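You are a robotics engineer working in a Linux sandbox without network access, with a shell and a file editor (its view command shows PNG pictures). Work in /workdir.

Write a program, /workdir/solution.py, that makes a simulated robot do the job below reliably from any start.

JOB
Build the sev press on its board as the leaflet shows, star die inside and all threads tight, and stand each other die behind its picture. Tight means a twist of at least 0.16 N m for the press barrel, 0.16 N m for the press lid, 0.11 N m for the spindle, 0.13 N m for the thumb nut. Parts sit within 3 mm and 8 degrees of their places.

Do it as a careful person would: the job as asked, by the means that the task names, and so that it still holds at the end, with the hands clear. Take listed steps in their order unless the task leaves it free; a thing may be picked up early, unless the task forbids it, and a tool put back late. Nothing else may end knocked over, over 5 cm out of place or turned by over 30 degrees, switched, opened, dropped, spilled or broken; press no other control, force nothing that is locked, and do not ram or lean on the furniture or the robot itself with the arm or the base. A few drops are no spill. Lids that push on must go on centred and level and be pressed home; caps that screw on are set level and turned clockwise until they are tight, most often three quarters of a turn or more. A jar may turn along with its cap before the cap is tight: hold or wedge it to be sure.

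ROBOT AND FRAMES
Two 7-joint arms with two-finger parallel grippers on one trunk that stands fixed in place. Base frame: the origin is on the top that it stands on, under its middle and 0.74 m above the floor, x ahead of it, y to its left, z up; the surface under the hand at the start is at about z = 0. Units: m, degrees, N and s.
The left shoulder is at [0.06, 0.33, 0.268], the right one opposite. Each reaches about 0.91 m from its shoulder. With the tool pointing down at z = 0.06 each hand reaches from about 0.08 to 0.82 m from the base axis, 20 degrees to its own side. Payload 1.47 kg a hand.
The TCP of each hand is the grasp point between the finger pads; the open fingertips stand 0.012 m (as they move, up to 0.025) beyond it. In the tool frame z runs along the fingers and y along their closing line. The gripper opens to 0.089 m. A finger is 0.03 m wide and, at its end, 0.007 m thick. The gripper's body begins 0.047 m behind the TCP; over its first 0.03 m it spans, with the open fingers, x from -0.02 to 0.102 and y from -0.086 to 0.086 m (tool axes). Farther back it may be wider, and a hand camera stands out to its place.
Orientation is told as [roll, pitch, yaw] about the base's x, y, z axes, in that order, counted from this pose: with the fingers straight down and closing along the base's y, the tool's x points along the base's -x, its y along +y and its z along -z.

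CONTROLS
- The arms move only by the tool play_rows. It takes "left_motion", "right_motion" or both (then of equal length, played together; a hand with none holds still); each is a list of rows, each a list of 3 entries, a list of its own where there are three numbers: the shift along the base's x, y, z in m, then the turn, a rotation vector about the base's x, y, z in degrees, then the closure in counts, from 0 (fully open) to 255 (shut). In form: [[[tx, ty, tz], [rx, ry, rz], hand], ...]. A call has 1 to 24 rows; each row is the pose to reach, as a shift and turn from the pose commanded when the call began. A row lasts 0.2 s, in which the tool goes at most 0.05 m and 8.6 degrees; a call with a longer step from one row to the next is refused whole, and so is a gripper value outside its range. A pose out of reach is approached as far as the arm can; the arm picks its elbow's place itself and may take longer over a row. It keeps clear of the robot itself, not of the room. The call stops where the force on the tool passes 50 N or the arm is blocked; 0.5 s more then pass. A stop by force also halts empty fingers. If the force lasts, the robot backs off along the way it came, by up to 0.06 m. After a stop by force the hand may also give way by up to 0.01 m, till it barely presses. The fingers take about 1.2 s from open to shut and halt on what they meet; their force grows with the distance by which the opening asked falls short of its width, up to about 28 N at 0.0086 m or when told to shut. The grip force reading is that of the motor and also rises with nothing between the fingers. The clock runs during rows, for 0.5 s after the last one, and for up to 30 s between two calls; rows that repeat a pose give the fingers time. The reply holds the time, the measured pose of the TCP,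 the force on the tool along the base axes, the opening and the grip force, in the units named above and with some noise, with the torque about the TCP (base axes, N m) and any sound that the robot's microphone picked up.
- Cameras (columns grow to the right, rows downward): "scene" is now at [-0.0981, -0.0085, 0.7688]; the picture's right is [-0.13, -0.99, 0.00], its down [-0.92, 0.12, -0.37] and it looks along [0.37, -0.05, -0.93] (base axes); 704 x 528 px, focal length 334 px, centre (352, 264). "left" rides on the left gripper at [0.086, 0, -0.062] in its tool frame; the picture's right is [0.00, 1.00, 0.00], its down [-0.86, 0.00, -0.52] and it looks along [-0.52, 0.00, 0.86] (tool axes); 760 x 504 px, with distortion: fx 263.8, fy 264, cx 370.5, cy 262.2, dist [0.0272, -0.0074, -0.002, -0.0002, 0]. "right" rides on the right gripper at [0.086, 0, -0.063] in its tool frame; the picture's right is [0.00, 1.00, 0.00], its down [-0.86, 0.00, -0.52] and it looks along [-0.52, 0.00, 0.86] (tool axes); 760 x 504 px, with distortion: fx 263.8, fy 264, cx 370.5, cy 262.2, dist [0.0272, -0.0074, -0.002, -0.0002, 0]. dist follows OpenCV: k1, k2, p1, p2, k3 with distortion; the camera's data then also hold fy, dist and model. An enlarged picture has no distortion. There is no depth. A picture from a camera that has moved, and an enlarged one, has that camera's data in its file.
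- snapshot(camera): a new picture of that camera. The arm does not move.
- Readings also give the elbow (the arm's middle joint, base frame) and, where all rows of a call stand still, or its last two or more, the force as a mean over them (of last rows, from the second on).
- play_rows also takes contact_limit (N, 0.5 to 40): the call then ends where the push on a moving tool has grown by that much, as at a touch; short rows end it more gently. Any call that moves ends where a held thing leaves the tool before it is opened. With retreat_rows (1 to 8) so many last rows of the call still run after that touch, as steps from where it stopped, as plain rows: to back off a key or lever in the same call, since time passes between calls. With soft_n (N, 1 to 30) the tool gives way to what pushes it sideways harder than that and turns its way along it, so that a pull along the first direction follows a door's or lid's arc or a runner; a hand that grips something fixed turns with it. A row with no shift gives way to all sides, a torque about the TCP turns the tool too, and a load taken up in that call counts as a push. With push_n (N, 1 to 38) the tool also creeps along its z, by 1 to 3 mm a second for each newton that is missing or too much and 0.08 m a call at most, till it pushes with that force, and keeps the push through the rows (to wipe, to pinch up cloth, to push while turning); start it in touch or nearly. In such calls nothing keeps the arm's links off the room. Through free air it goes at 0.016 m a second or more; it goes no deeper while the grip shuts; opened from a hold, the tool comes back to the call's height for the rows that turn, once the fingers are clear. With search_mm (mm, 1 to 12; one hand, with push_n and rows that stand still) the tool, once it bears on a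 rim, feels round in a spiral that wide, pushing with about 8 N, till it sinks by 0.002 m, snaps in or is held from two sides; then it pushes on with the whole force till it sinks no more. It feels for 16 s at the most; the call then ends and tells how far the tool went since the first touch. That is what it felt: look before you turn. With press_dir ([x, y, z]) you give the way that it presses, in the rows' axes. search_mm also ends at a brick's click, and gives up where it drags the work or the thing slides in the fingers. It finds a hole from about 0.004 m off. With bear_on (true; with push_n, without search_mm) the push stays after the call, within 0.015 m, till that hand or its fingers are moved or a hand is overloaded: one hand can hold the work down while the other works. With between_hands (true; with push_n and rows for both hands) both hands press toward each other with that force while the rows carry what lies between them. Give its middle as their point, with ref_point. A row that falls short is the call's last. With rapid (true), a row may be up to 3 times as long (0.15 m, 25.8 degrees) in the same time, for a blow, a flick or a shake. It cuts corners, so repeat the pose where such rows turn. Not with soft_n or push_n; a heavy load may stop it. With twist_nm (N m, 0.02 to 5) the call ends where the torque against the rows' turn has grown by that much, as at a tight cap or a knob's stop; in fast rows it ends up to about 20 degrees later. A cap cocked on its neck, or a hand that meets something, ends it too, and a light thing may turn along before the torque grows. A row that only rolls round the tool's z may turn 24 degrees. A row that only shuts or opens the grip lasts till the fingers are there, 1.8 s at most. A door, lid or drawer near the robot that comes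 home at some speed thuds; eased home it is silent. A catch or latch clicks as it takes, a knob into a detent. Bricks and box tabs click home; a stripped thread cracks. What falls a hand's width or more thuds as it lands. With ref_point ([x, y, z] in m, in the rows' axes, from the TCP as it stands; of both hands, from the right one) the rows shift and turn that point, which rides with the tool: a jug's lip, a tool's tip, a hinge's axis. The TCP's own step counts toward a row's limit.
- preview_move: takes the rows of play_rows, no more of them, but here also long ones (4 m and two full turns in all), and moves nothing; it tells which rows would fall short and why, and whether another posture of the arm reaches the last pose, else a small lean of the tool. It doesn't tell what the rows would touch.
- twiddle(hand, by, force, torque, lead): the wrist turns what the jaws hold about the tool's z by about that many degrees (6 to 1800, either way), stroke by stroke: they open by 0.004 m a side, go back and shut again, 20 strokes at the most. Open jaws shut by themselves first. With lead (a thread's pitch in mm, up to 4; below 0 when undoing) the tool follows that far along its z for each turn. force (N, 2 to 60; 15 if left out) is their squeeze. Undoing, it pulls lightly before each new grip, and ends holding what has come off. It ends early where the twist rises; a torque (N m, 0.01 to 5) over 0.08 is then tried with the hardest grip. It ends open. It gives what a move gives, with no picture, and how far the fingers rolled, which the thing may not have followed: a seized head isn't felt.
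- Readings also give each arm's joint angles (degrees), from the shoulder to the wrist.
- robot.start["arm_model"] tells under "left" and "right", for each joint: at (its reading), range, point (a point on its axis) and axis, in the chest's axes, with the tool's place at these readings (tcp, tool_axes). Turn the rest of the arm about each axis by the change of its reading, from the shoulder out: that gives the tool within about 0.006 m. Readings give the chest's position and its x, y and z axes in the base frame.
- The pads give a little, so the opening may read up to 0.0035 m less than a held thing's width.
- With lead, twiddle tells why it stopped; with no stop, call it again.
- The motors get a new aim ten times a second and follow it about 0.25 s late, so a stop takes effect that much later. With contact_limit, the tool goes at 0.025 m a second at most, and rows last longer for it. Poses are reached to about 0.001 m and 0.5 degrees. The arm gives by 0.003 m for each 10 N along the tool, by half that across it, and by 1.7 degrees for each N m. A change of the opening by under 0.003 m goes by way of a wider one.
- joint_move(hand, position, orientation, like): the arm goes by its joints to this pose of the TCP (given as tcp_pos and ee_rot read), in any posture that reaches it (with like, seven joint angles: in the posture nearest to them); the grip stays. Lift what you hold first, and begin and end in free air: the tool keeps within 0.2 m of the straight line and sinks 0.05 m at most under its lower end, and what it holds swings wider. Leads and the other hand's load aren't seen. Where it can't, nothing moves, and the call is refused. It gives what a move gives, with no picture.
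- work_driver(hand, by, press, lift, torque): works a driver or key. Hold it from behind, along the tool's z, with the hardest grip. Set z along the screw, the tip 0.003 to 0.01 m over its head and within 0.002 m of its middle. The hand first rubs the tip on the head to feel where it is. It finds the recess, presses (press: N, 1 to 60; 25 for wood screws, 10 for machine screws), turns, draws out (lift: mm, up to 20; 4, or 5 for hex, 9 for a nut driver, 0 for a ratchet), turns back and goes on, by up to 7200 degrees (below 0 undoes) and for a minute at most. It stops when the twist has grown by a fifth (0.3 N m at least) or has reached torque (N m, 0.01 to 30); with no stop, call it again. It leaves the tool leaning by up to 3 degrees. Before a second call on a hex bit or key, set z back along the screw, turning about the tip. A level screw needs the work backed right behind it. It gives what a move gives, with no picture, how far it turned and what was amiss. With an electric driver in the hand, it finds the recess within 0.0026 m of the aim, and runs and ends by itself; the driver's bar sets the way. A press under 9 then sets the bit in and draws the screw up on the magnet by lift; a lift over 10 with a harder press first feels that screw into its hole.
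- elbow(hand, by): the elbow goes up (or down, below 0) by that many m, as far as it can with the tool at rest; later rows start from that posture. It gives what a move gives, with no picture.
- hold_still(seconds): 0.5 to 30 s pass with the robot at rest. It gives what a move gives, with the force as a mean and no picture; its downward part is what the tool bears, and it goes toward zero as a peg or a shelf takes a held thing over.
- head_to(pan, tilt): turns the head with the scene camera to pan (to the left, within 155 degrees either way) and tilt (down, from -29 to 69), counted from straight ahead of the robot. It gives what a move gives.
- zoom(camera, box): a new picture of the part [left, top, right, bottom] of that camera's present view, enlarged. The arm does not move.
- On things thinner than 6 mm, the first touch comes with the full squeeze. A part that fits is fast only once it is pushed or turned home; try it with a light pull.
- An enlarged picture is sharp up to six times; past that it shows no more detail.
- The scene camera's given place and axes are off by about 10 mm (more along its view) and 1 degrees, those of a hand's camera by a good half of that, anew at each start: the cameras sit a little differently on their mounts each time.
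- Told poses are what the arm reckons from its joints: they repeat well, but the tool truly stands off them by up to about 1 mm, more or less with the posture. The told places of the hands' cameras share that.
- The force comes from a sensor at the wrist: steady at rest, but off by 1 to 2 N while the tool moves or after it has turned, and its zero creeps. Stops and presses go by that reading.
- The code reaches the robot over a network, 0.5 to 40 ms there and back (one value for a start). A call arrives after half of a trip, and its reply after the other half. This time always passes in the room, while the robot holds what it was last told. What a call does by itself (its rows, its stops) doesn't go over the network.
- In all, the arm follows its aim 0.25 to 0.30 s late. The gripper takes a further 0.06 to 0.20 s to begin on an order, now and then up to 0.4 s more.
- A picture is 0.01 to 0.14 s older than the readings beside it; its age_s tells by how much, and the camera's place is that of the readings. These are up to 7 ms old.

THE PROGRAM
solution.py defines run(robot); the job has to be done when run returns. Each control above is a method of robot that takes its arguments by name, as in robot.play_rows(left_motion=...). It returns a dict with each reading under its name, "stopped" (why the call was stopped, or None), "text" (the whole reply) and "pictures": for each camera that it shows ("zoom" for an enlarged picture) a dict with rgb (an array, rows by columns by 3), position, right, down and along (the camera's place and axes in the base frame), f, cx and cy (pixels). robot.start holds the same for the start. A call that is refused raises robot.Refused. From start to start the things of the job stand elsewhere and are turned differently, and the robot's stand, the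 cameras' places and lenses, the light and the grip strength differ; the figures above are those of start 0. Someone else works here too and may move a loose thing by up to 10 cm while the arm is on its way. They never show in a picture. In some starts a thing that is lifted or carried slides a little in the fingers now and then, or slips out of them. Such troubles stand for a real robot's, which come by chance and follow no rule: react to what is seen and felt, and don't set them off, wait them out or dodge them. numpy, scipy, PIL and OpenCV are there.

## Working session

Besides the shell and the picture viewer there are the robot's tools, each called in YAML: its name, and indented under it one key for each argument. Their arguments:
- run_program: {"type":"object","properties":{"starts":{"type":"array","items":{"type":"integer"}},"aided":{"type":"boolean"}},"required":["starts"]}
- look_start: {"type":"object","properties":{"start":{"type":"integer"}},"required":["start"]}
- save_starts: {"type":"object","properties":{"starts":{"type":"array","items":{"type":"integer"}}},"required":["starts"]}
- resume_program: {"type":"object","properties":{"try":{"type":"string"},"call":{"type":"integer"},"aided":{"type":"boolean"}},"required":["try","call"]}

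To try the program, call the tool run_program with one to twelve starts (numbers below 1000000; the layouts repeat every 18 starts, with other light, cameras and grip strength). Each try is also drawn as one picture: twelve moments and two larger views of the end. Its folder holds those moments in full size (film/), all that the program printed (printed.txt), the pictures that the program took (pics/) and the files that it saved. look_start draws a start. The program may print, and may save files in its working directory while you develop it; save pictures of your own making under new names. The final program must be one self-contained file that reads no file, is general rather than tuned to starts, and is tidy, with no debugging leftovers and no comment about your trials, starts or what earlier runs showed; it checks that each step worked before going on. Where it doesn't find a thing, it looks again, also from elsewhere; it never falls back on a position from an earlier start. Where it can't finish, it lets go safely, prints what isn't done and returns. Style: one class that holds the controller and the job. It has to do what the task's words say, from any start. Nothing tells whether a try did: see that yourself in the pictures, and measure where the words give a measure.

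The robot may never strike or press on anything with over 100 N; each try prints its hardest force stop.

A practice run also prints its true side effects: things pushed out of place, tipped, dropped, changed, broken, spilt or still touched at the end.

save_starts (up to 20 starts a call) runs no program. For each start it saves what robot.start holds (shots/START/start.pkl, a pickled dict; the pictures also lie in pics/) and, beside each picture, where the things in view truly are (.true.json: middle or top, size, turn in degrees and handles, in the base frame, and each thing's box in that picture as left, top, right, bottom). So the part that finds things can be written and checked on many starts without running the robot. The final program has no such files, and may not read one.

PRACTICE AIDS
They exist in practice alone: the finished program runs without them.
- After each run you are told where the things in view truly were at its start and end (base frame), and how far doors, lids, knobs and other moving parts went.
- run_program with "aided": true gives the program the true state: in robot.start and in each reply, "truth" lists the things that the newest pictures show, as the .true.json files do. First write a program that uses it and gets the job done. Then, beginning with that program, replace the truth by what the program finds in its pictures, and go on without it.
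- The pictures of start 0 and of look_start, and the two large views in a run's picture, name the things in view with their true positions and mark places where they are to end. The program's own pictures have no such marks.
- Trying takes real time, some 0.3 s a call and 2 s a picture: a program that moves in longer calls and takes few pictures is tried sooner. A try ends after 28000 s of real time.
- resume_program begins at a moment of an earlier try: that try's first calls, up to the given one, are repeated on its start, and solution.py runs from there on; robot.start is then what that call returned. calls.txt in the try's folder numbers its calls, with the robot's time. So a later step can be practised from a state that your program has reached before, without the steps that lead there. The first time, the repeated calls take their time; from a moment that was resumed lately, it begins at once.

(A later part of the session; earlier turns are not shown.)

```bash
cd /workdir; sed -n 1,350p src/f_job.py
```

```text
    def tell_patterns(self, view, spots, scale):
        """The name of the die whose pattern shows at each of these poses, or None if that is unclear."""
        scores = np.zeros((len(spots), len(SPARE_DIES)))
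        field = edge_field(view, max(0.6, 0.15 * MM / pixel_size(view, np.mean(spots, 0)[:3, 3])))
        for (i, at), (j, name) in itertools.product(enumerate(spots), enumerate(SPARE_DIES)):
            edges = moved(at, die_pattern(name, 0) * [scale, scale, 1, 1, 1, 1])
            edges = edges[in_sight(view, edges[:, :3], [], view["hands"]) & (edges[:, 2] > 0.02)]
            if len(edges):
                scores[i, j] = edge_score(view, edges, square_grid(0.0015, 0.0003) @ at[:3, :3].T, field).max()
        orders = sorted(itertools.permutations(range(len(spots))), key=lambda order: -scores[range(len(spots)), order].sum())
        best, second = (scores[range(len(spots)), order] for order in orders[:2])
        return [SPARE_DIES[j] for j in orders[0]] if best.min() > 0.15 and best.sum() > second.sum() + 0.2 else None

    def views_of(self, name, yaws, height, back):
        """Takes a hand to one side of a thing after another, and gives the hand each time that it has measured it there."""
        yaws = list(yaws)
        for _ in range(4):
            at = self.things[name]
            choices = [(hand, pointing_down(np.r_[at[:2, 3], height], yaw_of(at) + yaw) @ shift(x=back), yaw)
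                       for hand in HANDS for yaw in yaws]
            choices.sort(key=lambda choice: self.strain(*choice[:2]))
            number = self.travel([(hand, target, []) for hand, target, _ in choices])
            if number is None:
                break
            hand, _, yaw = choices[number]
            if self.locate(hand, name, 0.012):
                yaws.remove(yaw)
                yield hand
            else:
                self.find_again(hand, name)

    def read_board(self):
        """Learns from the pictures on the board which slot is for which die."""
        for hand in self.views_of("board", range(0, 360, 90), 0.19, 0):
            spots = [self.things["board"] @ shift(x * MM, y * MM, 0.024) for x, y in PICTURES]
            names = self.tell_patterns(self.look(hand, np.mean(spots, 0)[:3, 3], 0.06), spots, 0.74)
            if names:
                self.slots = dict(zip(names, SLOTS))
                return
        raise RuntimeError("can't read the pictures on the board")

    def read_dies(self):
        """Learns which die stands where in the die holder."""
        for hand in self.views_of("die holder", (0, 180, -25, 25, 155, 205), 0.16, 0.1):
            spots = [self.things["die holder"] @ shift(x=x, z=0.0294) @ turn("z", 90) @ STANDING for x in (-0.09, -0.03, 0.03, 0.09)]
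            view = self.look_at(hand, "die holder", self.things["die holder"], -0.02)
            face = np.sign(carry(inverse(spots[0]), view["camera"][:3, 3])[2]) * 1.5 * MM
            names = self.tell_patterns(view, [at @ shift(z=face) for at in spots], 1)
            if names:
                self.things.update(zip(names, spots))
                self.carrier.update(dict.fromkeys(names, "die holder"))
                return
        raise RuntimeError("can't tell the dies apart")

    def prepare(self):
        self.measure_table()
        self.survey(["board", "leaflet"])
        for hand in HANDS:
            self.calibrate(hand)
        self.park("right")
        self.adjust([self.look("scene", self.things["board"][:3, 3], 0.14)], slack_of([0.1] * 3, [0.02] * 3))
        self.calibrated = True
        self.measure_table()
        self.locate("scene", "leaflet", 0.03)
        self.survey(FIXTURES[2:] + LOOSE)
        for name, at in (("star die", shift(y=-0.04, z=0.0255)), ("spindle", shift(y=0.04, z=0.012))):
            self.things[name], self.carrier[name] = self.things["parts holder"] @ at, "parts holder"
        self.read_board()
        self.read_dies()
        self.home = {name: [(holder, inverse(self.things[holder]) @ self.things[name])] for name, holder in self.carrier.items()}

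    # ---- taking

    def look_at(self, camera, name, at, margin=0.012):
        return self.look(camera, carry(at, MODELS[name]["middle"]), MODELS[name]["radius"] + margin)

    def locate(self, camera, name, reach):
        """Measures a thing that stands. Tells whether it was there."""
        guess = self.things[name]
        view = self.look_at(camera, name, guess, reach + 0.004)
        at, share = self.measure(view, name, guess, reach, 6 if MODELS[name]["period"] else 0)
        if share > FOUND:
            self.place(name, at)
        return share > FOUND

    def find_again(self, hand, name):
        """Looks for a thing that isn't where it was: first close by, then all over the table."""
        if name in self.carrier and not self.locate(hand, self.carrier[name], 0.012):
            name = self.carrier[name]
        riders = {rider: self.things.pop(rider) for rider in self.riders(name)}
        last = self.things.pop(name)
        self.carrier.pop(name, None)
        self.search([self.look(hand, last[:3, 3], 0.13)], [name], (last[:3, 3], 0.13))
        if name not in self.things and name not in FIXTURES:
            self.last_seen[name] = last
            raise LookupError(f"the {name} isn't where it was")
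        if name not in self.things:
            self.survey([name])
        if MODELS[name]["period"] == 180 and abs(wrap(yaw_of(self.things[name]) - yaw_of(last))) > 90:
            self.things[name] = self.things[name] @ turn("z", 180)
        self.things.update({rider: self.things[name] @ inverse(last) @ at for rider, at in riders.items()})

    def riders(self, name):
        direct = [rider for rider, carrier in self.carrier.items() if carrier == name]
        return direct + [further for rider in direct for further in self.riders(rider)]

    @staticmethod
    def grasps(name, at):
        """The tool's poses for taking a part that stands at this pose."""
        grip = GRIPS[name]
        spots = carry(at, np.array([(x, 0, 0) for x in ((-0.06, 0, 0.06) if name == "die holder" else (0,))]))
        return [pointing_down(spot + (grip.tips * MM + finger_tip(grip.width * MM)) * UP, yaw_of(at) + yaw)
                for spot in spots for yaw in range(0, 360, grip.step)]

    def shunned(self, tool):
        """Whether the fingers have failed at such a grip before."""
        return any(np.linalg.norm((tool - other)[:3, 3]) < 0.006 and abs(tool[:3, 1] @ other[:3, 1]) > 0.95 for other in self.blocked)

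    def ranked(self, choices, opening, touched, wish=0):
        """The (hand, pose, cost) choices at which the hand has room, as (hand, pose), the best first.
        The fingers may come close to the things named in touched."""
        costs = []
        for hand, tool, cost in choices:
            room = min(self.clearance(self.hand_skin(hand, opening * MM, bare=True), [tool, shift(z=0.03) @ tool], self.obstacles(hand, touched)),
                       self.clearance(skin_of(hand_solids(opening * MM)[1]), [tool], self.solids() + [TABLE]))
            if room > 0.003:
                costs.append((cost + self.strain(hand, tool, wish) + 150 * max(0, 0.018 - room), hand, tool))
        return [choice[1:] for choice in sorted(costs, key=lambda choice: choice[0])]

    def headroom(self, name, tool):
        """How far the hand has to rise from a grasp to be over the part."""
        fingers = np.vstack([skin_of(solid) for solid in hand_solids(GRIPS[name].coming * MM)])
        return carry(self.things[name], MODELS[name]["skin"])[:, 2].max() - carry(tool, fingers)[:, 2].min()

    def hover(self, name, hands):
        """Takes one of these hands over a part. Gives the hand and the part's pose in its fingers to be, or None."""
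        choices = [(hand, tool, 4 * self.shunned(tool)) for hand in hands for tool in self.grasps(name, self.things[name])]
        choices = self.ranked(choices, GRIPS[name].coming, [name, self.carrier.get(name)])
        number = self.travel([(hand, shift(z=max(self.headroom(name, tool) + 0.03, 0.14 - tool[2, 3])) @ tool, [tool])
                              for hand, tool in choices], GRIPS[name].coming * MM)
        return None if number is None else (choices[number][0], inverse(choices[number][1]) @ self.things[name])

    def close_in(self, hand, name, within, width):
        """Goes the last bit to a part and shuts the fingers on it."""
        tool = self.things[name] @ inverse(within)
        if self.steer(hand, tool, contact_limit=6) and np.linalg.norm((self.tool(hand) - tool)[:3, 3]) > 0.002:
            trouble = f"the fingers met something at the {name}"
        elif self.shut(hand, width):
            return
        else:
            trouble = f"the fingers missed the {name}"
        self.blocked.append(tool)
        if name not in FIXTURES:
            self.forget(name)
        raise LookupError(trouble)

    def seize(self, name, hands=HANDS):
        """Measures a thing from above and shuts the fingers on it. Gives the hand and the thing's pose
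        in it, or None if no hand gets at it."""
        marker = self.carrier[name] if name in SPARE_DIES else name
        for _ in range(3):
            hovering = self.hover(name, hands)
            if hovering is None:
                return None
            hand, within = hovering
            top = self.headroom(name, self.things[name] @ inverse(within))
            if self.locate(hand, marker, 0.012):
                self.move(hand, shift(z=top + 0.008) @ self.things[name] @ inverse(within), length=0.02, rest=3)
                if self.locate(hand, marker, 0.004):
                    self.steer(hand, shift(z=top + 0.003) @ self.things[name] @ inverse(within))
                    self.close_in(hand, name, within, GRIPS[name].width)
                    return hand, within
                self.lift(hand, 0.06)
            self.find_again(hand, marker)
        if name not in FIXTURES:
            self.forget(name)
        raise LookupError(f"can't measure the {name}")

    def take(self, name, hands=HANDS):
        """Grips a part that stands, measures it in the fingers and lifts it. Gives the hand, or None."""
        seized = self.seize(name, hands)
        if seized is None:
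            return None
        hand, within = seized
        if name in SPARE_DIES:
            within[[0, 2], 3] = (inverse(self.tool(hand)) @ self.things[name])[[0, 2], 3]
        else:
            view = self.look_at(hand, name, self.things[name])
            at, share = self.measure(view, name, self.things[name], 0.002, 0, slack_of((2, 2, 0.2), (0.2, 0.2, 2)))
            within = inverse(view["tool"]) @ (at if share > FOUND else self.things[name])
        self.lift_off(hand, name, within)
        return hand

    def lift_off(self, hand, name, within):
        self.held[hand] = name, within
        self.forget(name)
        self.lift(hand, 0.045 if name == "spindle" else 0.03, length=0.005)
        self.check_hold(hand)

    def check_hold(self, hand):
        """Measures the part in the fingers anew, for it may have slid. A die that is seen edge-on tells nothing."""
        name, within = self.held[hand]
        if name in DIES and abs(within[1, 2]) > 0.9:
            return
        view = self.look_at(hand, name, self.tool(hand) @ within)
        axes, guess = view["tool"][:3, :3], view["tool"] @ within
        before = agreement(view, moved(guess, visible_edges(view, MODELS[name], guess, self.occluders(view, name))))
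        at, share = self.measure(view, name, guess, 0.008, 3, slack_of((2, 0.5, 2), (0.4, 2, 0.5), axes), axes[:, [2, 0, 1]])
        if share > max(FOUND, before + 0.1):
            self.held[hand] = name, inverse(view["tool"]) @ at

    def draw_out(self):
        """Slides the die holder a little outward if a die stands too close to a shoulder for the hand."""
        out = min((from_shoulder(hand, self.things[die][:3, 3]) for hand in HANDS for die in SPARE_DIES), key=np.linalg.norm)
        seized = self.seize("die holder") if np.linalg.norm(out) < 0.142 else None
        if seized is None:
            return
        hand, _ = seized
        step = out * min(0.152 - np.linalg.norm(out), 0.04) / np.linalg.norm(out)
        others = self.solids(without=["die holder", *SPARE_DIES])
        slides = [pose(carry(turn("z", yaw), step)) for yaw in (0, 20, -20, 40, -40)]
        slide = max(slides, key=lambda slide: min(0.01, self.clearance(MODELS["die holder"]["skin"], [slide @ self.things["die holder"]], others)))
        before = self.tool(hand)
        self.move(hand, slide @ self.aim[hand], length=0.005, contact_limit=12)
        self.place("die holder", self.tool(hand) @ inverse(before) @ self.things["die holder"])
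        self.grip(hand, GRIPS["die holder"].leaving * MM)
        self.lift(hand, 0.06)

    # ---- parts that have fallen

    def holds(self, name):
        """The ways to close the fingers on a part as it lies: the part's pose, the fingertips' pose and the width."""
        for spot, width, short, step in HOLDS[name]:
            at = self.things[name]
            level = 0 if step else np.degrees(np.arctan2(*(at @ spot)[2, 1::-1]))
            for spin_by in level + np.arange(0, 360, step or 30):
                middle = at @ spot @ turn("z", spin_by)
                across = middle[:3, 1]
                if abs(across[2]) < (0.55 if step else 0.2):
                    ahead = np.cross(UP, across) / np.linalg.norm(across[:2])
                    down = pose(middle[:3, 3], np.c_[ahead, across, np.cross(ahead, across)])
                    for lean in range(-30, 61, 15):
                        yield at if MODELS[name]["period"] else middle @ inverse(spot), down @ turn("y", lean) @ shift(z=-short * MM), width

    @staticmethod
    def landings(name, within, width):
        """The turns of the tool for setting a held part down, each as (cost, pose over the origin), the best first.
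        The part is to end as upright, and to drop as little, as the room for the hand allows."""
        ups = np.vstack([LEANS, within[:3, 2]])
        shut, wide = hand_solids(width * MM), hand_solids((width + 12) * MM)
        fingers, body = (np.vstack([skin_of(solid, 1) for solid in solids]) for solids in (shut + wide, wide[:2] + [CAMERA_SOLID]))
        part = -(carry(within, MODELS[name]["skin"]) @ ups.T).min(0)
        heights = np.max([part, 0.002 - (fingers @ ups.T).min(0), 0.009 - (body @ ups.T).min(0), 0.07 - WRIST @ ups.T], axis=0)
        tilts, leans = (np.degrees(np.arccos(np.clip(ups @ axis, -1, 1))) for axis in (within[:3, 2], -UP))
        tilts = np.abs(90 - tilts) if name == "spindle" else np.minimum(tilts, 180 - tilts) if name in REVERSIBLE else tilts
        costs = tilts / 12 + (heights - part) / 0.004 + leans / 40
        return [(costs[i], pose(heights[i] * UP, Rotation.align_vectors([UP], [ups[i]])[0].as_matrix())) for i in np.argsort(costs)[:4]]

    def outlook(self, name, within, width):
        """The cost of fitting a part that is held in this way, and what comes first: "fit", "pass" to the other hand or "lay" down."""
        if (name in SPARE_DIES and abs(within[1, 2]) > 0.99) or (name == "star die" and within[2, 2] < -0.997):
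            return 0, "fit"
        ways = [(self.landings(name, within, width)[0][0] + 1 + 10 * (name in SLENDER), "lay")]
        upright = STANDING if name in SPARE_DIES else np.eye(4)
        tool = upright @ inverse(within)
        if name in PASSABLE and abs(tool[2, 2]) < 0.6:
            skin, giver = self.hand_skin(None, GRIPS[name].coming * MM), placed(tool, hand_solids(width * MM) + [CAMERA_SOLID])
            room = max(self.clearance(skin, [taker], giver) for taker in self.grasps(name, upright))
            ways += [(4 + 300 * max(0, 0.01 - room) + 3 * abs(tool[2, 2]), "pass")] if room > 0.004 else []
        return min(ways)

    def ways_to_grip(self, name, margin):
        """For each hold that leaves room for the hand, the best place on the pads: (cost, tool, part in the tool, width)."""
        others = self.solids(without=[name]) + self.walls + [TABLE]
        solids = others + placed(self.things[name], MODELS[name]["solids"])
        for at, middle, width in self.holds(name):
            ways, skin = [], self.hand_skin(None, (width + margin) * MM)
            pads = np.vstack([skin_of(solid, 0.006) for solid in hand_solids(width * MM)[2::4]])
            for x, depth in itertools.product((-0.009, 0, 0.009), (0.0012, 0.0025, 0.004, 0.007, 0.011)):
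                tool = middle @ shift(x=x, z=depth - finger_tip(width * MM))
                if self.clearance(pads, [tool], others) > -0.0017 and not self.shunned(tool):
                    room = self.clearance(skin, [tool @ shift(z=-back) for back in (0, 0.025, 0.05)], solids)
                    cost = 300 * max(0, 0.006 - room) + 30 * abs(x) + min(0.008 / depth, 6) + 2 * (1 + tool[2, 2])
                    ways += [(cost, tool, inverse(tool) @ at)] if room > 0.0015 else []
            if ways:
                yield min(((cost + self.outlook(name, within, width)[0], tool, within, width)
                           for cost, tool, within in sorted(ways, key=lambda way: way[0])[:4]), key=lambda way: way[0])

    def pick_up(self, name):
        """Lifts a part that lies or has little room, gripped so that it can be stood up. Gives the hand, or None."""
        options = [(cost + self.strain(hand, tool) / 2 + 16 / margin, hand, tool @ shift(z=-0.08), [tool], within, width, margin)
                   for margin in (18, 8) for cost, tool, within, width in self.ways_to_grip(name, margin) for hand in HANDS]
        chosen = self.travel_cheaply(options, (HOLDS[name][0].width + 18) * MM)
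        if chosen is None:
            return None
        _, hand, _, (tool,), within, width, margin = chosen
        self.things[name] = tool @ within
        self.locate(hand, name, 0.003)
        self.things[name][2, 3] = (tool @ within)[2, 3]
        self.grip(hand, (width + margin) * MM)
        self.close_in(hand, name, within, width)
        self.lift_off(hand, name, within)
        return hand

    def way_out(self, name):
        """The shift that takes a part from where it lies toward free room."""
        skin, others = carry(self.things[name], MODELS[name]["skin"]), self.solids(without=[name]) + self.walls

        def room(way):
            rubbing = min(distance(others, skin + share * way + 0.002 * UP).min() for share in (0.15, 0.3, 0.5, 0.75, 1))
            ending = (skin + way) * [1, 1, 0] + 0.008 * UP
            return np.minimum(distance(others, ending), 0.04).mean() + 10 * min(rubbing, 0) + self.on_table(ending, 0.03).mean()

        return max((length * turn("z", heading)[:3, 0] for heading in range(0, 360, 15) for length in (0.025, 0.05)), key=room)

    def drag(self, name):
        """Draws a part that the fingers can't close on a little way, with their shut tips pressed on it."""
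        shape, at = MODELS[name], self.things[name]
        middle, top = carry(at, shape["middle"]), carry(at, shape["skin"])[:, 2].max()
        column = segment_points(np.r_[middle[:2], top], middle, 20)
        way, touch = self.way_out(name), column[np.argmax(np.r_[distance(placed(at, shape["solids"]), column[:-1]) < 0.001, True])]
        skin, options = self.hand_skin(None, 0), []
        for hand, yaw, lean in itertools.product(HANDS, range(0, 360, 20), (0, -25, 25, 45)):
            tool = pointing_down(touch, yaw) @ turn("y", lean) @ shift(x=0.012 * np.sign(lean), z=-finger_tip(0))
            room = self.clearance(skin, [pose(share * way + 0.003 * UP) @ tool for share in (0, 0.5, 1)], self.obstacles(hand, [name]) + [TABLE])
            if room > 0.0015:
                options.append((self.strain(hand, tool) + 200 * max(0, 0.01 - room) + abs(lean) / 10, hand,
                                shift(z=top - touch[2] + 0.03) @ tool, [tool, pose(way) @ tool]))
        chosen = self.travel_cheaply(options, 0.001)
        if chosen is None:
            raise RuntimeError(f"can't get at the {name}")
        _, hand, above, (tool, _) = chosen
        self.forget(name)
        self.move(hand, shift(z=-0.003) @ tool, length=0.003, contact_limit=3)
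        self.move(hand, pose(way) @ self.aim[hand], length=0.001 + np.linalg.norm(way) / 40, rest=3, push_n=4, soft_n=12, press_dir=[0, 0, -1])
        self.move(hand, pose(way) @ above, length=0.01)

    def level_star(self):
        """Frees the star die where it is wedged in its ring: takes the ring over the die's post, which lifts
        the die from beneath, moves the ring's wall away from the die's high edge and puts the ring back."""
        lean = self.things["star die"][:3, 2] * [1, 1, 0]
        hand = self.take("die ring", ["left" if self.things["parts holder"][1, 3] + self.things["die ring"][1, 3] > 0 else "right"])
        if hand is None:
            raise RuntimeError("can't get at the die ring")
        low_side = 0.004 * self.aim[hand][:3, :3].T @ lean / max(np.linalg.norm(lean), 1e-6)
        on_post = [shift(y=-0.04, z=0.0135) @ turn("z", yaw) @ inverse(self.held[hand][1]) for yaw in range(0, 360, 30)]
        choices = self.ranked([(hand, self.things["parts holder"] @ tool, 0) for tool in on_post], GRIPS["die ring"].width, ["parts holder"])
        number = self.travel([(hand, shift(z=0.06) @ tool, [tool]) for _, tool in choices])
        before = self.things["parts holder"]
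```

```bash
cd /workdir; sed -n 350,700p src/f_job.py
```

```text
        before = self.things["parts holder"]
        if number is not None and self.locate(hand, "parts holder", 0.008):
            tool = self.things["parts holder"] @ inverse(before) @ choices[number][1]
            self.move(hand, shift(z=0.02) @ tool @ pose(low_side), tool @ pose(low_side), tool @ pose(-low_side), length=0.003, contact_limit=4)
            self.lift(hand, 0.04, length=0.003)
        self.install(hand)
        self.forget("star die")

    def set_down(self, hand):
        """Puts what the hand holds on a free spot of the table, as upright as it can."""
        name, within = self.held[hand]
        width, options = self.opening(hand) / MM, []
        spots = square_grid(0.56, 0.04)
        spots = spots[(spots[:, 0] > 0.19) & self.on_table(spots, 0.12) & (distance(self.solids(), spots + 0.01 * UP) > MODELS[name]["radius"] + 0.04)]
        for (cost, landing), spot, yaw in itertools.product(self.landings(name, within, width), spots, range(0, 360, 45)):
            tool = pose(spot) @ turn("z", yaw) @ landing
            options.append((cost + self.strain(hand, tool) + 2 * np.linalg.norm(spot - self.aim[hand][:3, 3]), tool))
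        skin, solids = self.hand_skin(hand, (width + 12) * MM), self.solids()
        chosen = self.travel_cheaply([(cost, hand, shift(z=0.04) @ tool, [tool, tool @ shift(z=-0.07)])
                                      for cost, tool in sorted(options, key=lambda option: option[0])[:400]
                                      if self.clearance(skin, [tool, tool @ shift(z=-0.07)], solids) > 0.02])
        if chosen is None:
            raise RuntimeError(f"can't find room to set down the {name}")
        self.steer(hand, shift(z=-0.001) @ chosen[3][0], contact_limit=3)
        del self.held[hand]
        self.grip(hand, (width + 12) * MM)
        self.move(hand, self.aim[hand] @ shift(z=-0.07), length=0.008)

    def hand_over(self, giver):
        """Holds a part out upright, for the other hand to take it from above. Gives that hand."""
        name, within = self.held[giver]
        upright = STANDING if name in SPARE_DIES else np.eye(4)
        options = [(abs(wrap(np.degrees(np.arctan2(tool[1, 2], tool[0, 2])) + 85 * SIDE[giver])) / 30 + 10 * abs(x - 0.45) + 10 * z,
                    giver, tool, [tool @ shift(z=-0.13)], at)
                   for x, z, yaw in itertools.product((0.33, 0.39, 0.45), (0.2, 0.25, 0.3), range(0, 360, 15))
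                   for at in [shift(x, -0.04 * SIDE[giver], z) @ turn("z", yaw) @ upright] for tool in [at @ inverse(within)]]
        chosen = self.travel_cheaply(options)
        if chosen is None:
            raise RuntimeError(f"can't hold out the {name}")
        self.check_hold(giver)
        self.steer(giver, chosen[4] @ inverse(self.held[giver][1]))
        self.things[name] = chosen[4]
        hovering = self.hover(name, [OTHER[giver]])
        if hovering is None:
            raise RuntimeError(f"can't pass the {name} to the other hand")
        hand, within = hovering
        self.close_in(hand, name, within, GRIPS[name].width)
        self.forget(name)
        self.held = {hand: (name, within)}
        self.grip(giver, self.opening(giver) + 0.016)
        self.move(giver, self.aim[giver] @ shift(z=-0.13), length=0.015)
        self.check_hold(hand)
        return hand

    def fetch(self, name):
        """Gets a part into a hand, the right way up for fitting it, however it lies. Gives the hand,
        or None if the part has fallen into its seat."""
        for _ in range(7):
            if name not in self.things:
                self.hunt(name)
            if self.carrier.get(name) == SEATS[name].mate:
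                return None
            if name == "star die" and (np.abs(carry(inverse(self.things["die ring"]), self.things[name][:3, 3])) < [0.015, 0.015, 0.02]).all():
                self.level_star()
                continue
            stands = name in self.carrier or (name not in DIES and self.things[name][2, 2] > 0.999)
            hand = self.take(name) if stands else None
            if hand:
                return hand
            hand = self.pick_up(name)
            if hand is None:
                self.drag(name)
                continue
            within = self.held[hand][1]
            _, way = self.outlook(name, within, self.width[hand] / MM)
            if way == "pass":
                return self.hand_over(hand)
            if way == "fit":
                self.held[hand] = name, within if name == "star die" else pose(within[:3, 3]) @ inverse(STANDING)
                return hand
            self.set_down(hand)
        raise RuntimeError(f"can't stand the {name} up")

    # ---- putting

    def seats(self, name):
        """The poses that a part may take on its mate, in the mate's frame, each with a cost."""
        seat, along_board = SEATS[name], yaw_of(self.things["board"]) - yaw_of(self.things[SEATS[name].mate])
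        yaws = np.arange(0, 360, seat.step) + along_board * (name == "spindle")
        x, y = self.slots[name] if name in SPARE_DIES else (POCKET * (name == "die ring"), 0)
        return [(shift(x * MM, y * MM, seat.height * MM) @ turn("z", yaw) @ (STANDING if name in SPARE_DIES else np.eye(4)),
                 abs(wrap(yaw - along_board, 180)) / 10 if name == "cross handle" else 0) for yaw in yaws]

    def bring(self, hand):
        """Carries what the hand holds over its seat. Gives the seat in its mate's frame."""
        name, within = self.held[hand]
        mate, _, entry, _, _ = SEATS[name]
        for _ in range(3):
            choices = [(hand, self.things[mate] @ at @ inverse(within), cost) for at, cost in self.seats(name)]
            choices = self.ranked(choices, GRIPS[name].leaving, ["board", *set(PRESS) & set(self.built)], 60 * (name in THREADS))
            number = self.travel([(hand, shift(z=(entry + 25) * MM) @ tool, [tool]) for hand, tool in choices])
            if number is None:
                raise RuntimeError(f"can't reach the place of the {name}")
            seat = inverse(self.things[mate]) @ choices[number][1] @ within
            if self.locate(hand, "board", 0.008):
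                return seat
            self.find_again(hand, "board")
        raise RuntimeError("can't measure the board")

    def over(self, hand, seat, height):
        """The tool's pose at which the held part is so many mm over its seat."""
        name, within = self.held[hand]
        return shift(z=height * MM) @ self.things[SEATS[name].mate] @ seat @ inverse(within)

    def height(self, hand, seat):
        return (self.tool(hand) - self.over(hand, seat, 0))[2, 3] / MM

    def in_slot(self, hand):
        """Whether the held die, eased off its rest, meets a wall on both sides."""
        middle, pushes = shift(z=0.002) @ self.aim[hand], []
        for side in (1, -1):
            self.move(hand, middle, middle @ shift(y=side * 0.002), length=0.002, rest=4)
            pushes.append(self.readings[hand + "_mean force"] @ middle[:3, 1])
        self.move(hand, middle, shift(z=-0.002) @ middle, length=0.002)
        return pushes[1] - pushes[0] > 1.5

    def is_in(self, hand, seat):
        """Whether the held part has gone into its seat, though it may have slid in the fingers."""
        name = self.held[hand][0]
        enough = SEATS[name].rest + (4 if name in DROPPED_IN else 2.5 if name == "spindle" else 1.8)
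        if self.height(hand, seat) > enough and name != "piston":
            self.check_hold(hand)
        return self.height(hand, seat) <= enough or (name in SPARE_DIES and self.in_slot(hand))

    def insert(self, hand, seat):
        """Lines the held part up with its seat and lowers it in; where it stays on the rim, feels for the way in."""
        name = self.held[hand][0]
        mate, _, entry, rest, _ = SEATS[name]
        for _ in range(3):
            for height in (12, 3):
                self.check_hold(hand)
                if mate != "board" or height < 12:
                    self.locate(hand, "board" if name == "cross handle" else mate, 0.002)
                if self.steer(hand, self.over(hand, seat, entry + height), contact_limit=5):
                    break
            self.steer(hand, self.over(hand, seat, rest - (0 if name in DROPPED_IN else 2)), length=0.002, contact_limit=4)
            if self.is_in(hand, seat):
                return
            if name not in DROPPED_IN:
                self.play(hand, [self.aim[hand]] * 3, push_n=6, search_mm=2.5, press_dir=[0, 0, -1])
                if self.is_in(hand, seat):
                    return
            self.lift(hand, max(entry + 15 - self.height(hand, seat), 12) * MM, length=0.005)
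        raise LookupError(f"the {name} doesn't go in")

    def put_in(self, hand):
        """Takes what the hand holds into its seat, in another posture if the arm falls short. Gives the seat."""
        while True:
            dead_ends = len(self.dead_ends[hand])
            try:
                seat = self.bring(hand)
                self.insert(hand, seat)
                return seat
            except LookupError:
                if len(self.dead_ends[hand]) == dead_ends or dead_ends > 12:
                    raise
                self.lift(hand, 0.03, length=0.005)

    def twist(self, hand):
        """The twist about the tool's axis that resists a clockwise turn."""
        return self.readings[hand + "_ft_torque"][2]

    def centre_on(self, hand, name, height):
        """Brings the open fingers to their place on a part that stands so many mm over its seat."""
        self.grip(hand, GRIPS[name].leaving * MM)
        self.locate(hand, "board", 0.004)
        guess = shift(z=height * MM) @ self.things[name]
        place, at = self.grasps(name, guess)[0][:3, 3], self.sighting(hand, name, guess)
        self.steer(hand, pointing_down(place if at is None else np.r_[at[:2, 3], place[2]], tool_yaw(self.aim[hand])), contact_limit=6)

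    def screw(self, hand, name):
        """Runs a part that is set on its thread down to its seat. Tells whether it stopped there, and not before."""
        pitch, rolled = THREADS[name].pitch, 0
        whole = SEATS[name].rest / pitch * 360
        for _ in range(8):
            reply = self.call("twiddle", hand=hand, by=min(whole + 400 - rolled, 1080), force=20, torque=0.08, lead=pitch)
            self.aim[hand] = self.tool(hand)
            rolled += reply["fingers rolled"]
            self.centre_on(hand, name, max(0, 0.95 * whole - rolled) / 360 * pitch)
            if reply["stopped"] and rolled > 0.8 * whole:
                return True
            if rolled > whole + 300:
                break
        return False

    def unscrew(self, hand, name):
        """Takes off a part that didn't run down its thread as it should."""
        pitch = THREADS[name].pitch
        for _ in range(3):
            reply = self.call("twiddle", hand=hand, by=-1080, force=20, lead=-pitch)
            if reply["stopped"]:
                break
        self.aim[hand] = self.tool(hand)
        if not self.shut(hand, GRIPS[name].width) or self.move(hand, shift(z=0.03) @ self.aim[hand], length=0.005, contact_limit=6):
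            raise RuntimeError(f"the {name} neither runs down its thread nor comes off")

    def tighten(self, hand, name):
        """Turns a part on in small steps, till the twist is well over what counts as tight or rises no more."""
        thread, zero, twists = THREADS[name], self.twist(hand), [0, 0]
        self.grip(hand, 0)
        if thread.tight > 0.15:
            self.move(hand, shift(z=-0.001) @ self.aim[hand])
        while len(twists) < 36 and max(twists) < thread.goal:
            self.play(hand, [self.aim[hand] @ turn("z", 1.5)] * 3)
            twists.append(self.twist(hand) - zero)
            if len(twists) > 12 and max(twists[-8:]) <= max(twists[:-8]) and sorted(twists)[-2] > thread.tight:
                break
        if max(twists) < thread.goal and sorted(twists)[-2] < thread.tight:
            raise RuntimeError(f"the {name} doesn't get tight")

    def sighting(self, camera, name, seat):
        """The pose of a part that should be at this seat, or None if it doesn't show there."""
        view = self.look_at(camera, name, seat)
        right = view["camera"][:3, 0] * [1, 1, 0]
        plane = np.c_[right, UP, np.cross(right, UP)]
        at, share = self.measure(view, name, seat, 0.003, 0, slack_of((0.7, 0.7, 3), (1, 1, 3)), plane)
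        return at if share > FOUND else None

    def sits(self, camera, name):
        """Whether a part is seen where it was meant to go. The height of thin ones shows poorly."""
        at = self.sighting(camera, name, self.things[name])
        if at is None:
            return False
        step = step_between(self.things[name], at)
        return (np.linalg.norm(step[:2]) < 0.003 and np.degrees(np.linalg.norm(step[3:5])) < 5
                and abs(step[2]) < (0.008 if name in SPARE_DIES or name == "spindle" else 0.003))

    def read_square(self, hand):
        """Measures how the square on the spindle is turned."""
        at = self.things["spindle"]
        view = self.look(hand, at[:3, 3] + 0.088 * UP, 0.014)
        best = []
        for yaw in range(0, 90, 10):
            edges = visible_edges(view, SQUARE, at @ turn("z", yaw), view["hands"])
            fit, _ = fit_edges([(view, edges)], search_edges(view, edges, at @ turn("z", yaw), 0.001, 5), at @ turn("z", yaw), RESTING)
            best.append((edge_score(view, moved(fit, edges), np.zeros((1, 3)), edge_field(view, 1.5))[0], yaw_of(fit)))
        self.things["spindle"] = pose(at[:3, 3]) @ turn("z", max(best)[1])

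    def install(self, hand):
        """Puts what the hand holds in its place and checks it there. A barrel that won't take its thread is upside down."""
        name = self.held[hand][0]
        seat = self.put_in(hand)
        _, within = self.held.pop(hand)
        self.things[name], self.carrier[name] = self.things[SEATS[name].mate] @ seat, SEATS[name].mate
        if name in THREADS:
            if not self.screw(hand, name):
                self.unscrew(hand, name)
                self.held[hand] = name, turned_over(name, within) if name == "press barrel" else within
                self.forget(name)
                raise LookupError(f"the {name} didn't take its thread")
            self.tighten(hand, name)
        self.grip(hand, GRIPS[name].leaving * MM)
        self.lift(hand, 0.045, length=0.01)
        self.locate(hand, "board", 0.005)
        if not self.sits(hand, name):
            self.forget(name)
            raise (RuntimeError if name in THREADS else LookupError)(f"the {name} doesn't sit in its place")
        if name == "spindle":
            self.locate(hand, name, 0.002)
            self.read_square(hand)

    def fit(self, name):
        """Fits a part, and before it its mate if that has been taken out again."""
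        mate = SEATS[name].mate
        if mate in SEATS and mate not in self.carrier:
            self.fit(mate)
        hand = self.fetch(name)
        if hand:
            self.install(hand)

    def let_go(self):
        """Takes empty fingers away from the work, and sets down what a hand still holds."""
        for hand in HANDS:
            if hand in self.held:
                self.things.pop(self.held[hand][0], None)
                self.width[hand] = self.opening(hand)
                if self.opening(hand) < 0.0012:
                    del self.held[hand]
            if hand not in self.held and self.aim[hand][2, 3] < HIGH - 0.01:
                self.grip(hand, self.opening(hand) + 0.012)
                with contextlib.suppress(LookupError):
                    self.move(hand, self.aim[hand] @ shift(z=-0.06), length=0.02)
        for hand in list(self.held):
            self.move(hand, shift(z=0.03) @ self.aim[hand], length=0.005, contact_limit=6)
            self.set_down(hand)

    def persist(self, step, *arguments):
        """Does a step, and begins it again where a part was missed, lost or wouldn't go in."""
        reason = None
        for _ in range(12):
            try:
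                if reason:
                    self.let_go()
                return step(*arguments)
            except LookupError as trouble:
                reason = trouble
        raise RuntimeError(reason)

    def build(self):
        self.prepare()
        self.persist(self.draw_out)
        for name in SPARE_DIES + PRESS:
            try:
                self.persist(self.fit, name)
                self.built.append(name)
            except RuntimeError as trouble:
                if name in PRESS:
                    raise
                print(f"Going on without the {name}: {trouble}.")
                self.let_go()

    def inspect(self):
        """The dies that were stood in their slots but don't show there."""
        self.locate("scene", "board", 0.005)
        return [name for name in self.built if name in SPARE_DIES and not self.sits("scene", name)]

    def work(self):
        """Does the job as far as it can be done, takes the hands away and tells what is left."""
        troubles = RuntimeError, LookupError, self.robot.Refused
        try:
            self.build()
        except troubles as trouble:
            print(f"Stopped: {trouble}.")
        for step in (self.let_go, lambda: self.park("left"), lambda: self.park("right")):
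            with contextlib.suppress(*troubles):
                step()
        for name in self.inspect() if self.built else ():
            print(f"The {name} doesn't show in its place any more.")
        left = [name for name in SPARE_DIES + PRESS if name not in self.built]
        print("Not fitted: " + ", ".join(left) + "." if left else "The press is built and the dies stand in their slots.")


def run(robot):
    SevPress(robot).work()
```

```bash
cd /workdir; cat dev/harness.py dev/full.py dev/slip.py dev/res.py dev/at.txt dev/rs.sh dev/st.sh dev/fv.py
```

```text
import sys,os,time,pickle,functools,traceback,glob
import numpy as np,cv2
import job
from job import *
np.set_printoptions(precision=4,suppress=True,linewidth=200)
def ps(a):
    a=np.asarray(a);z=a[:3,2]
    return '(%.1f %.1f %.1f y%.1f t%.1f,%.1f)'%(*(a[:3,3]*1000),yaw_of(a),*np.degrees(np.arcsin(np.clip(z[:2],-1,1))))
def fmt(x):
    if isinstance(x,np.ndarray): return ps(x) if x.shape==(4,4) else (str(x) if x.size<8 else '..')
    if isinstance(x,dict): return 'v%s'%x.get('id') if 'rgb' in x else '{..}'
    if isinstance(x,(list,tuple)): return '['+' '.join(fmt(y) for y in x[:4])+(' +%d'%(len(x)-4) if len(x)>4 else '')+']'
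    if isinstance(x,(float,np.floating)): return '%.4g'%x
    return str(x)
def rundir(r): return glob.glob('/workdir/runs/%03d_*'%r)[0] if isinstance(r,int) else '/workdir/runs/%03d_start%d'%tuple(r)
def angle_between(a,b): return np.degrees(np.arccos(np.clip(a@b,-1,1)))
job.print=lambda *a:log('PRINT',*a)
class Proxy:
    def __init__(s,r,n=0): s._r=r;s.n=n;s.cap=n+(300 if n else 1150);s.h='left';s.start=r.start;s.Refused=r.Refused
    def __getattr__(s,k):
        def f(**kw):
            s.n+=1
            if s.n>s.cap: raise SystemError('too many calls')
            try: r=getattr(s._r,k)(**kw)
            except s.Refused as e: log(f'  #{s.n} {k} REFUSED {e}');raise
            if k in('zoom','snapshot'): return r
            if k=='preview_move':
                if 'every row' not in r['text']: log(f'  #{s.n} preview',r['text'][:130])
                return r
            h=kw.get('hand') or ('left' if 'left_motion' in kw else 'right' if 'right_motion' in kw else getattr(s,'h','left'));s.h=h
            o={a:b for a,b in kw.items() if not a.endswith('_motion') and a not in('hand','like','position','orientation')}
            m=kw.get(h+'_motion');extra=[l for l in r['text'].split('\n') if not l.startswith(('clock','left_','right_','chest','head pan','left joints allow','right joints allow'))]
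            log(f"  #{s.n} t{r['clock']} {k[:5]} {h[0]}{len(m) if m else ''} {o or ''} p{np.round(np.array(r[h+'_tcp_pos'])*1000,1).tolist()} r{r[h+'_ee_rot']} F{r.get(h+'_mean force',r[h+'_contact_force'])} Tz{r[h+'_ft_torque'][2]} w{r[h+'_grip_width']*1000:.1f}/{r[h+'_gripper_force']} q{[round(x) for x in r[h+'_joint angles']]}",*extra)
            return r
        return f
OUT=None;T0=time.time()
def log(*a): print(*a,file=OUT,flush=True)
QUIET={'at_hand','put_in','on_table','painted','haunts','way_out','measure_table','obstacles','forget','shut','shunned','holds','outlook','ways_to_grip','travel_cheaply','overviews','views_around','unexplained','strays','measure_lying','home_of','search_lying','call','arm_model','tool','angles','opening','solids','play','move','lift','grip','hand_skin','clearance','follow','in_reach','route','homes','occluders','look','park','go_home','rise','look_at','ranked','locate','grips','place','riders','grasps','headroom','seats','over','height','twist','steer','views_of','travel','parking','overhand','swing','sighting','persist','centre_on','feel_load','work','build'}
STATE=['aim','closure','lens','mount','head','correction','things','held','slot','built','arms']
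class Dev(SevPress):
    def __init__(s,robot,resume=None):
        global OUT;OUT=open('out.txt','w');os.makedirs('v',exist_ok=True);s.nv=0;s.depth=0
        if resume is None: SevPress.__init__(s,Proxy(robot))
        else:
            s.__dict__.update(pickle.load(open(rundir(resume[0])+'/cp_%d.pkl'%resume[1],'rb')));s.robot=Proxy(robot,resume[1])
            s.last_seen={k:v if v.ndim==2 else pose(v) for k,v in s.last_seen.items()}
        s.truth={t['name']:t for t in robot.start.get('truth',[])}
    def checkpoint(s,tag=''):
        d={k:v for k,v in s.__dict__.items() if k not in('robot','depth')};d['readings']={k:v for k,v in s.readings.items() if k!='pictures'}
        pickle.dump(d,open('cp_%d.pkl'%s.robot.n,'wb'));log('CHECKPOINT',s.robot.n,tag,'real %.0f'%(time.time()-T0))
    def look(s,*a,**k):
        v=SevPress.look(s,*a,**k);s.nv+=1;v['id']=s.robot.n
        for t in s.readings.get('truth',[]) or []: s.truth[t['name']]=t
        d={k:x for k,x in v.items() if k!='rgb'};d.update(joints={h:s.angles(h) for h in HANDS},table=s.table,home=s.home,slots=s.slots,things=dict(s.things),held=dict(s.held),truth=dict(s.truth))
        pickle.dump(d,open('v/%d.pkl'%v['id'],'wb'))
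        return v
    def tr(s,*names):
        for n in names:
            t=s.truth.get({'board':'press board'}.get(n,n))
            at=s.things.get(n)
            for h,(m,w) in s.held.items():
                if m==n: at=s.tool(h)@w
            log('    TRUTH',n,ps(at) if at is not None else None,t and {k:v for k,v in t.items() if k not in('name','size','box','boxes')})
    def report(s):
        for n,at in s.things.items():
            t=s.truth.get({'board':'press board','leaflet':'sev press leaflet'}.get(n,n))
            log('   ',n,ps(at),(t['centre'],t['yaw'],t['tilt'],t['foot_top_z']) if t else '')
def wrapm(name,f):
    @functools.wraps(f)
    def g(s,*a,**k):
        n0=s.robot.n;leaf=name in('measure','search','adjust')
        if not leaf: log(' '*s.depth+'>',name,*[fmt(x) for x in a],*[f'{p}={fmt(x)}' for p,x in k.items()])
        s.depth+=1
        try: r=f(s,*a,**k)
        finally: s.depth-=1
        if leaf: log(' '*s.depth+'=',name,*[fmt(x) for x in a[:3]],'->',fmt(r))
        elif r is not None: log(' '*s.depth+'<',name,fmt(r))
        return r
    return g
for name,f in list(vars(SevPress).items()):
    if callable(f) and not isinstance(f,staticmethod) and not name.startswith('_') and name not in QUIET: setattr(Dev,name,wrapm(name,f))
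_detect=job.detect
def detect_logged(view,shape,*a):
    r=_detect(view,shape,*a)
    if r and OUT and r[0]>0.4: log('      detect',fmt(view),[n for n,m in MODELS.items() if m is shape][0],fmt(r))
    return r
job.detect=detect_logged
def guarded(f):
    def g(robot):
        try: f(robot)
        except Exception: log(traceback.format_exc());print(traceback.format_exc()[-600:])
        log('real %.0f'%(time.time()-T0))
    return g
def loadview(run,i):
    d=rundir(run);v=pickle.load(open(f'{d}/v/{i}.pkl','rb'))
    ids=sorted(int(os.path.basename(p)[:-4]) for p in glob.glob(d+'/v/*.pkl'));pics=sorted(glob.glob(d+'/pics/*_zoom.png'),key=lambda p:int(os.path.basename(p).split('_')[0]))
    v['rgb']=cv2.imread(pics[ids.index(i)-len(ids)])[...,::-1].copy();return v
import sys; sys.path.insert(0,'/workdir/dev')
from harness import *
class Full(Dev):
    def prepare(s):
        Dev.prepare(s);s.report();s.checkpoint('prepared')
    def take(s,name,*a):
        h=Dev.take(s,name,*a);s.tr(name);return h
    def check_hold(s,h):
        w=s.held[h][1];SevPress.check_hold(s,h)
        if s.held[h][1] is not w: log('    SLID',s.held[h][0],np.round(step_between(w,s.held[h][1])*[1000,1000,1000,57,57,57],1))
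    def insert(s,hand,seat):
        n=s.held[hand][0];s.tr(n);Dev.insert(s,hand,seat);log('    height',round(s.height(hand,seat),1))
    def fit(s,name):
        try: Dev.fit(s,name)
        except Exception as e:
            log('TROUBLE',name,repr(e));log(traceback.format_exc() if type(e) not in(LookupError,RuntimeError) else '');s.checkpoint('trouble')
            for c in (s.robot.h,'scene'): s.look(c)
            s.tr(name);raise
        s.tr(name,'board');s.built.append(name);s.checkpoint(name);s.built.pop()
    def build(s):
        try: SevPress.build(s)
        except Exception:
            log(traceback.format_exc());s.checkpoint('failed');raise
@guarded
def run(robot):
    s=Full(robot);s.work();s.look('scene');s.tr(*s.truth)
import sys; sys.path.insert(0,'/workdir/dev')
from harness import *
import full
class Slip(full.Full):
    def drop(s,hand,why):
        name=s.held[hand][0];del s.plan[name];rng=s.rng;slim=name in SLENDER+('star die','piston')
        k=rng.uniform(0.3,1,2)*rng.choice([-1,1],2)*(8 if slim or why=='seat' else 20)
        if s.aim[hand][2,3]<0.12: s.lift(hand,0.03)
        hold=s.held.pop(hand);a=s.aim[hand]
        s.move(hand,a@turn('y',k[0])@turn('x',k[1]),rest=1);s.grip(hand,s.opening(hand)+0.006);s.call('hold_still',seconds=1.5);s.grip(hand,0)
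        s.move(hand,a,rest=1);s.held[hand]=hold;s.last_seen[name]=s.tool(hand)@hold[1]
        log('SLIP',name,why,'z%.0f'%(a[2,3]*1000));s.feel_load(hand)
    def lift_off(s,hand,name,within):
        Dev.lift_off(s,hand,name,within);s.tr(name)
        if s.plan.get(name)=='lift': s.drop(hand,'lift')
    def bring(s,hand):
        name=s.held[hand][0];s.carrying=s.plan.get(name)=='carry'
        try: r=Dev.bring(s,hand)
        finally: s.carrying=False
        if s.plan.get(name)=='seat': s.drop(hand,'seat')
        return r
    def play(s,hand,poses,**o):
        if s.carrying and hand in s.held and len(poses)>8 and np.linalg.norm((poses[-1]-poses[0])[:2,3])>0.08:
            s.carrying=False;n=int(len(poses)*s.rng.uniform(.2,.8));SevPress.play(s,hand,poses[:n]+poses[n-1:n]*2,**o);s.drop(hand,'carry');poses=poses[n:]
        return SevPress.play(s,hand,poses,**o)
    def settle(s,name,at):
        SevPress.settle(s,name,at);t=s.truth[name];at=s.things[name]
        log('FOUND',name,'err',np.round((carry(at,MODELS[name]['middle'])-t['centre'])*1000,1),'tilt %.0f true %.0f'%(angle_between(at[:3,2],UP),t['tilt']),'z%.0f'%(t['centre'][2]*1000),s.carrier.get(name,''))
        s.checkpoint('found')
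def start(robot,plan=None):
    me=int(os.getcwd().split('start')[-1]);s=Slip(robot);s.rng=np.random.default_rng(me);s.carrying=False
    names=[SPARE_DIES[me%4]]+[PRESS[i] for i in sorted(s.rng.choice(8,3,replace=False))]
    s.plan=plan or {n:s.rng.choice(['lift','lift','carry','seat']) for n in names};log('PLAN',s.plan);return s
@guarded
def run(robot):
    s=start(robot);s.work();s.look('scene');s.tr(*s.truth)
"""goes on with the whole job from a checkpoint; AT maps the start to (run, call, number of parts to fit)"""
import sys; sys.path.insert(0,'/workdir/dev')
from harness import *
import slip
AT=eval(open('/workdir/dev/at.txt').read())
@guarded
def run(robot):
    me=int(os.getcwd().split('start')[-1]);r,n,count=AT[me]
    s=slip.Slip(robot,((r,me),n));s.plan={};s.carrying=False
    for k,v in dict(blocked=[],dead_ends={h:[] for h in HANDS},walls=[],home={},last_seen={},width=dict.fromkeys(HANDS,0)).items(): s.__dict__.setdefault(k,v)
    try:
        s.persist(s.let_go)
        for name in [x for x in SPARE_DIES+PRESS if x not in s.built][:count]:
            s.persist(s.fit,name);s.built.append(name)
    except (RuntimeError,LookupError) as e: log('PRINT stopped',e)
    s.let_go();s.look('scene');s.tr(*s.truth)
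{54:(33,456,1),62:(33,355,1),55:(33,415,1),39:(32,254,1),60:(33,63,1)}
#!/bin/bash
for d in /workdir/runs/$(printf %03d $1)_*; do echo "== $(basename $d)"; grep 'TROUBLE\|^FOUND\|^RESULT\|^SLIP\|CHECKPOINT.*\(dropped\|trouble\|failed\)\|^real\|REFUSED\|> hand_over\|> pick_up\|> drag\|> set_down\|> examine\|PRINT\|^[A-Za-z]*Error' $d/out.txt | sed 's/CHECKPOINT//; s/ real [0-9]*$//; s/press //; s/LookupError//; s/^ *> //; s/^examine.*/ex/; s/^pick_up.*/pick/; s/TROUBLE.*slipped out.*/slipped/; s/ trouble$//; s/PRINT The is built.*/DONE/; s/^FOUND [a-z ]* err/FOUND/; s/  */ /g' | uniq -c | sed 's/^ *1 //; s/^ *//' | tr '\n' ';' | sed 's/;SLIP/\n SLIP/g'; echo; done
#!/bin/bash
for d in /workdir/runs/$(printf %03d $1)_*; do echo "== $(basename $d) $(grep 'TROUBLE\|CHECKPOINT.*\(trouble\|failed\)\|PRINT\|^[A-Za-z]*Error\|^real\|REFUSED\|out of reach,' $d/out.txt | sed 's/CHECKPOINT//; s/ real [0-9]*$//; s/press //; s/ die//; s/PRINT The is built.*/DONE/; s/TROUBLE //; s/LookupError//; s/.*out of reach,.*/short/; s/.*REFUSED.*/refused/; s/ out of the fingers//' | uniq -c | sed 's/^ *1 //; s/^ *//' | tr '\n' ';')"; done
"""fv.py RUN START name call [call..]: the three views before each checkpoint, with the found pose"""
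import sys;sys.path.insert(0,'/workdir/dev')
from exset import *
run=(int(sys.argv[1]),int(sys.argv[2]));name=sys.argv[3];d=rundir(run);ims=[];r=MODELS[name]['radius']+0.012
for n in map(int,sys.argv[4:]):
    ids=[k for k in sorted(int(os.path.basename(p)[:-4]) for p in glob.glob(d+'/v/*.pkl')) if k<=n][-3:]
    at=pickle.load(open(d+'/cp_%d.pkl'%n,'rb'))['things'].get(name) if os.path.exists(d+'/cp_%d.pkl'%n) else None
    for k in ids:
        v=loadview(run,k);im=crop(v,np.array(v['truth'][name]['centre']),r,[(name,at)] if at is not None else []);cv2.putText(im,str(k),(3,15),0,0.5,(255,255,0),1);ims.append(im)
sheet(ims,cols=3,w=450)
```

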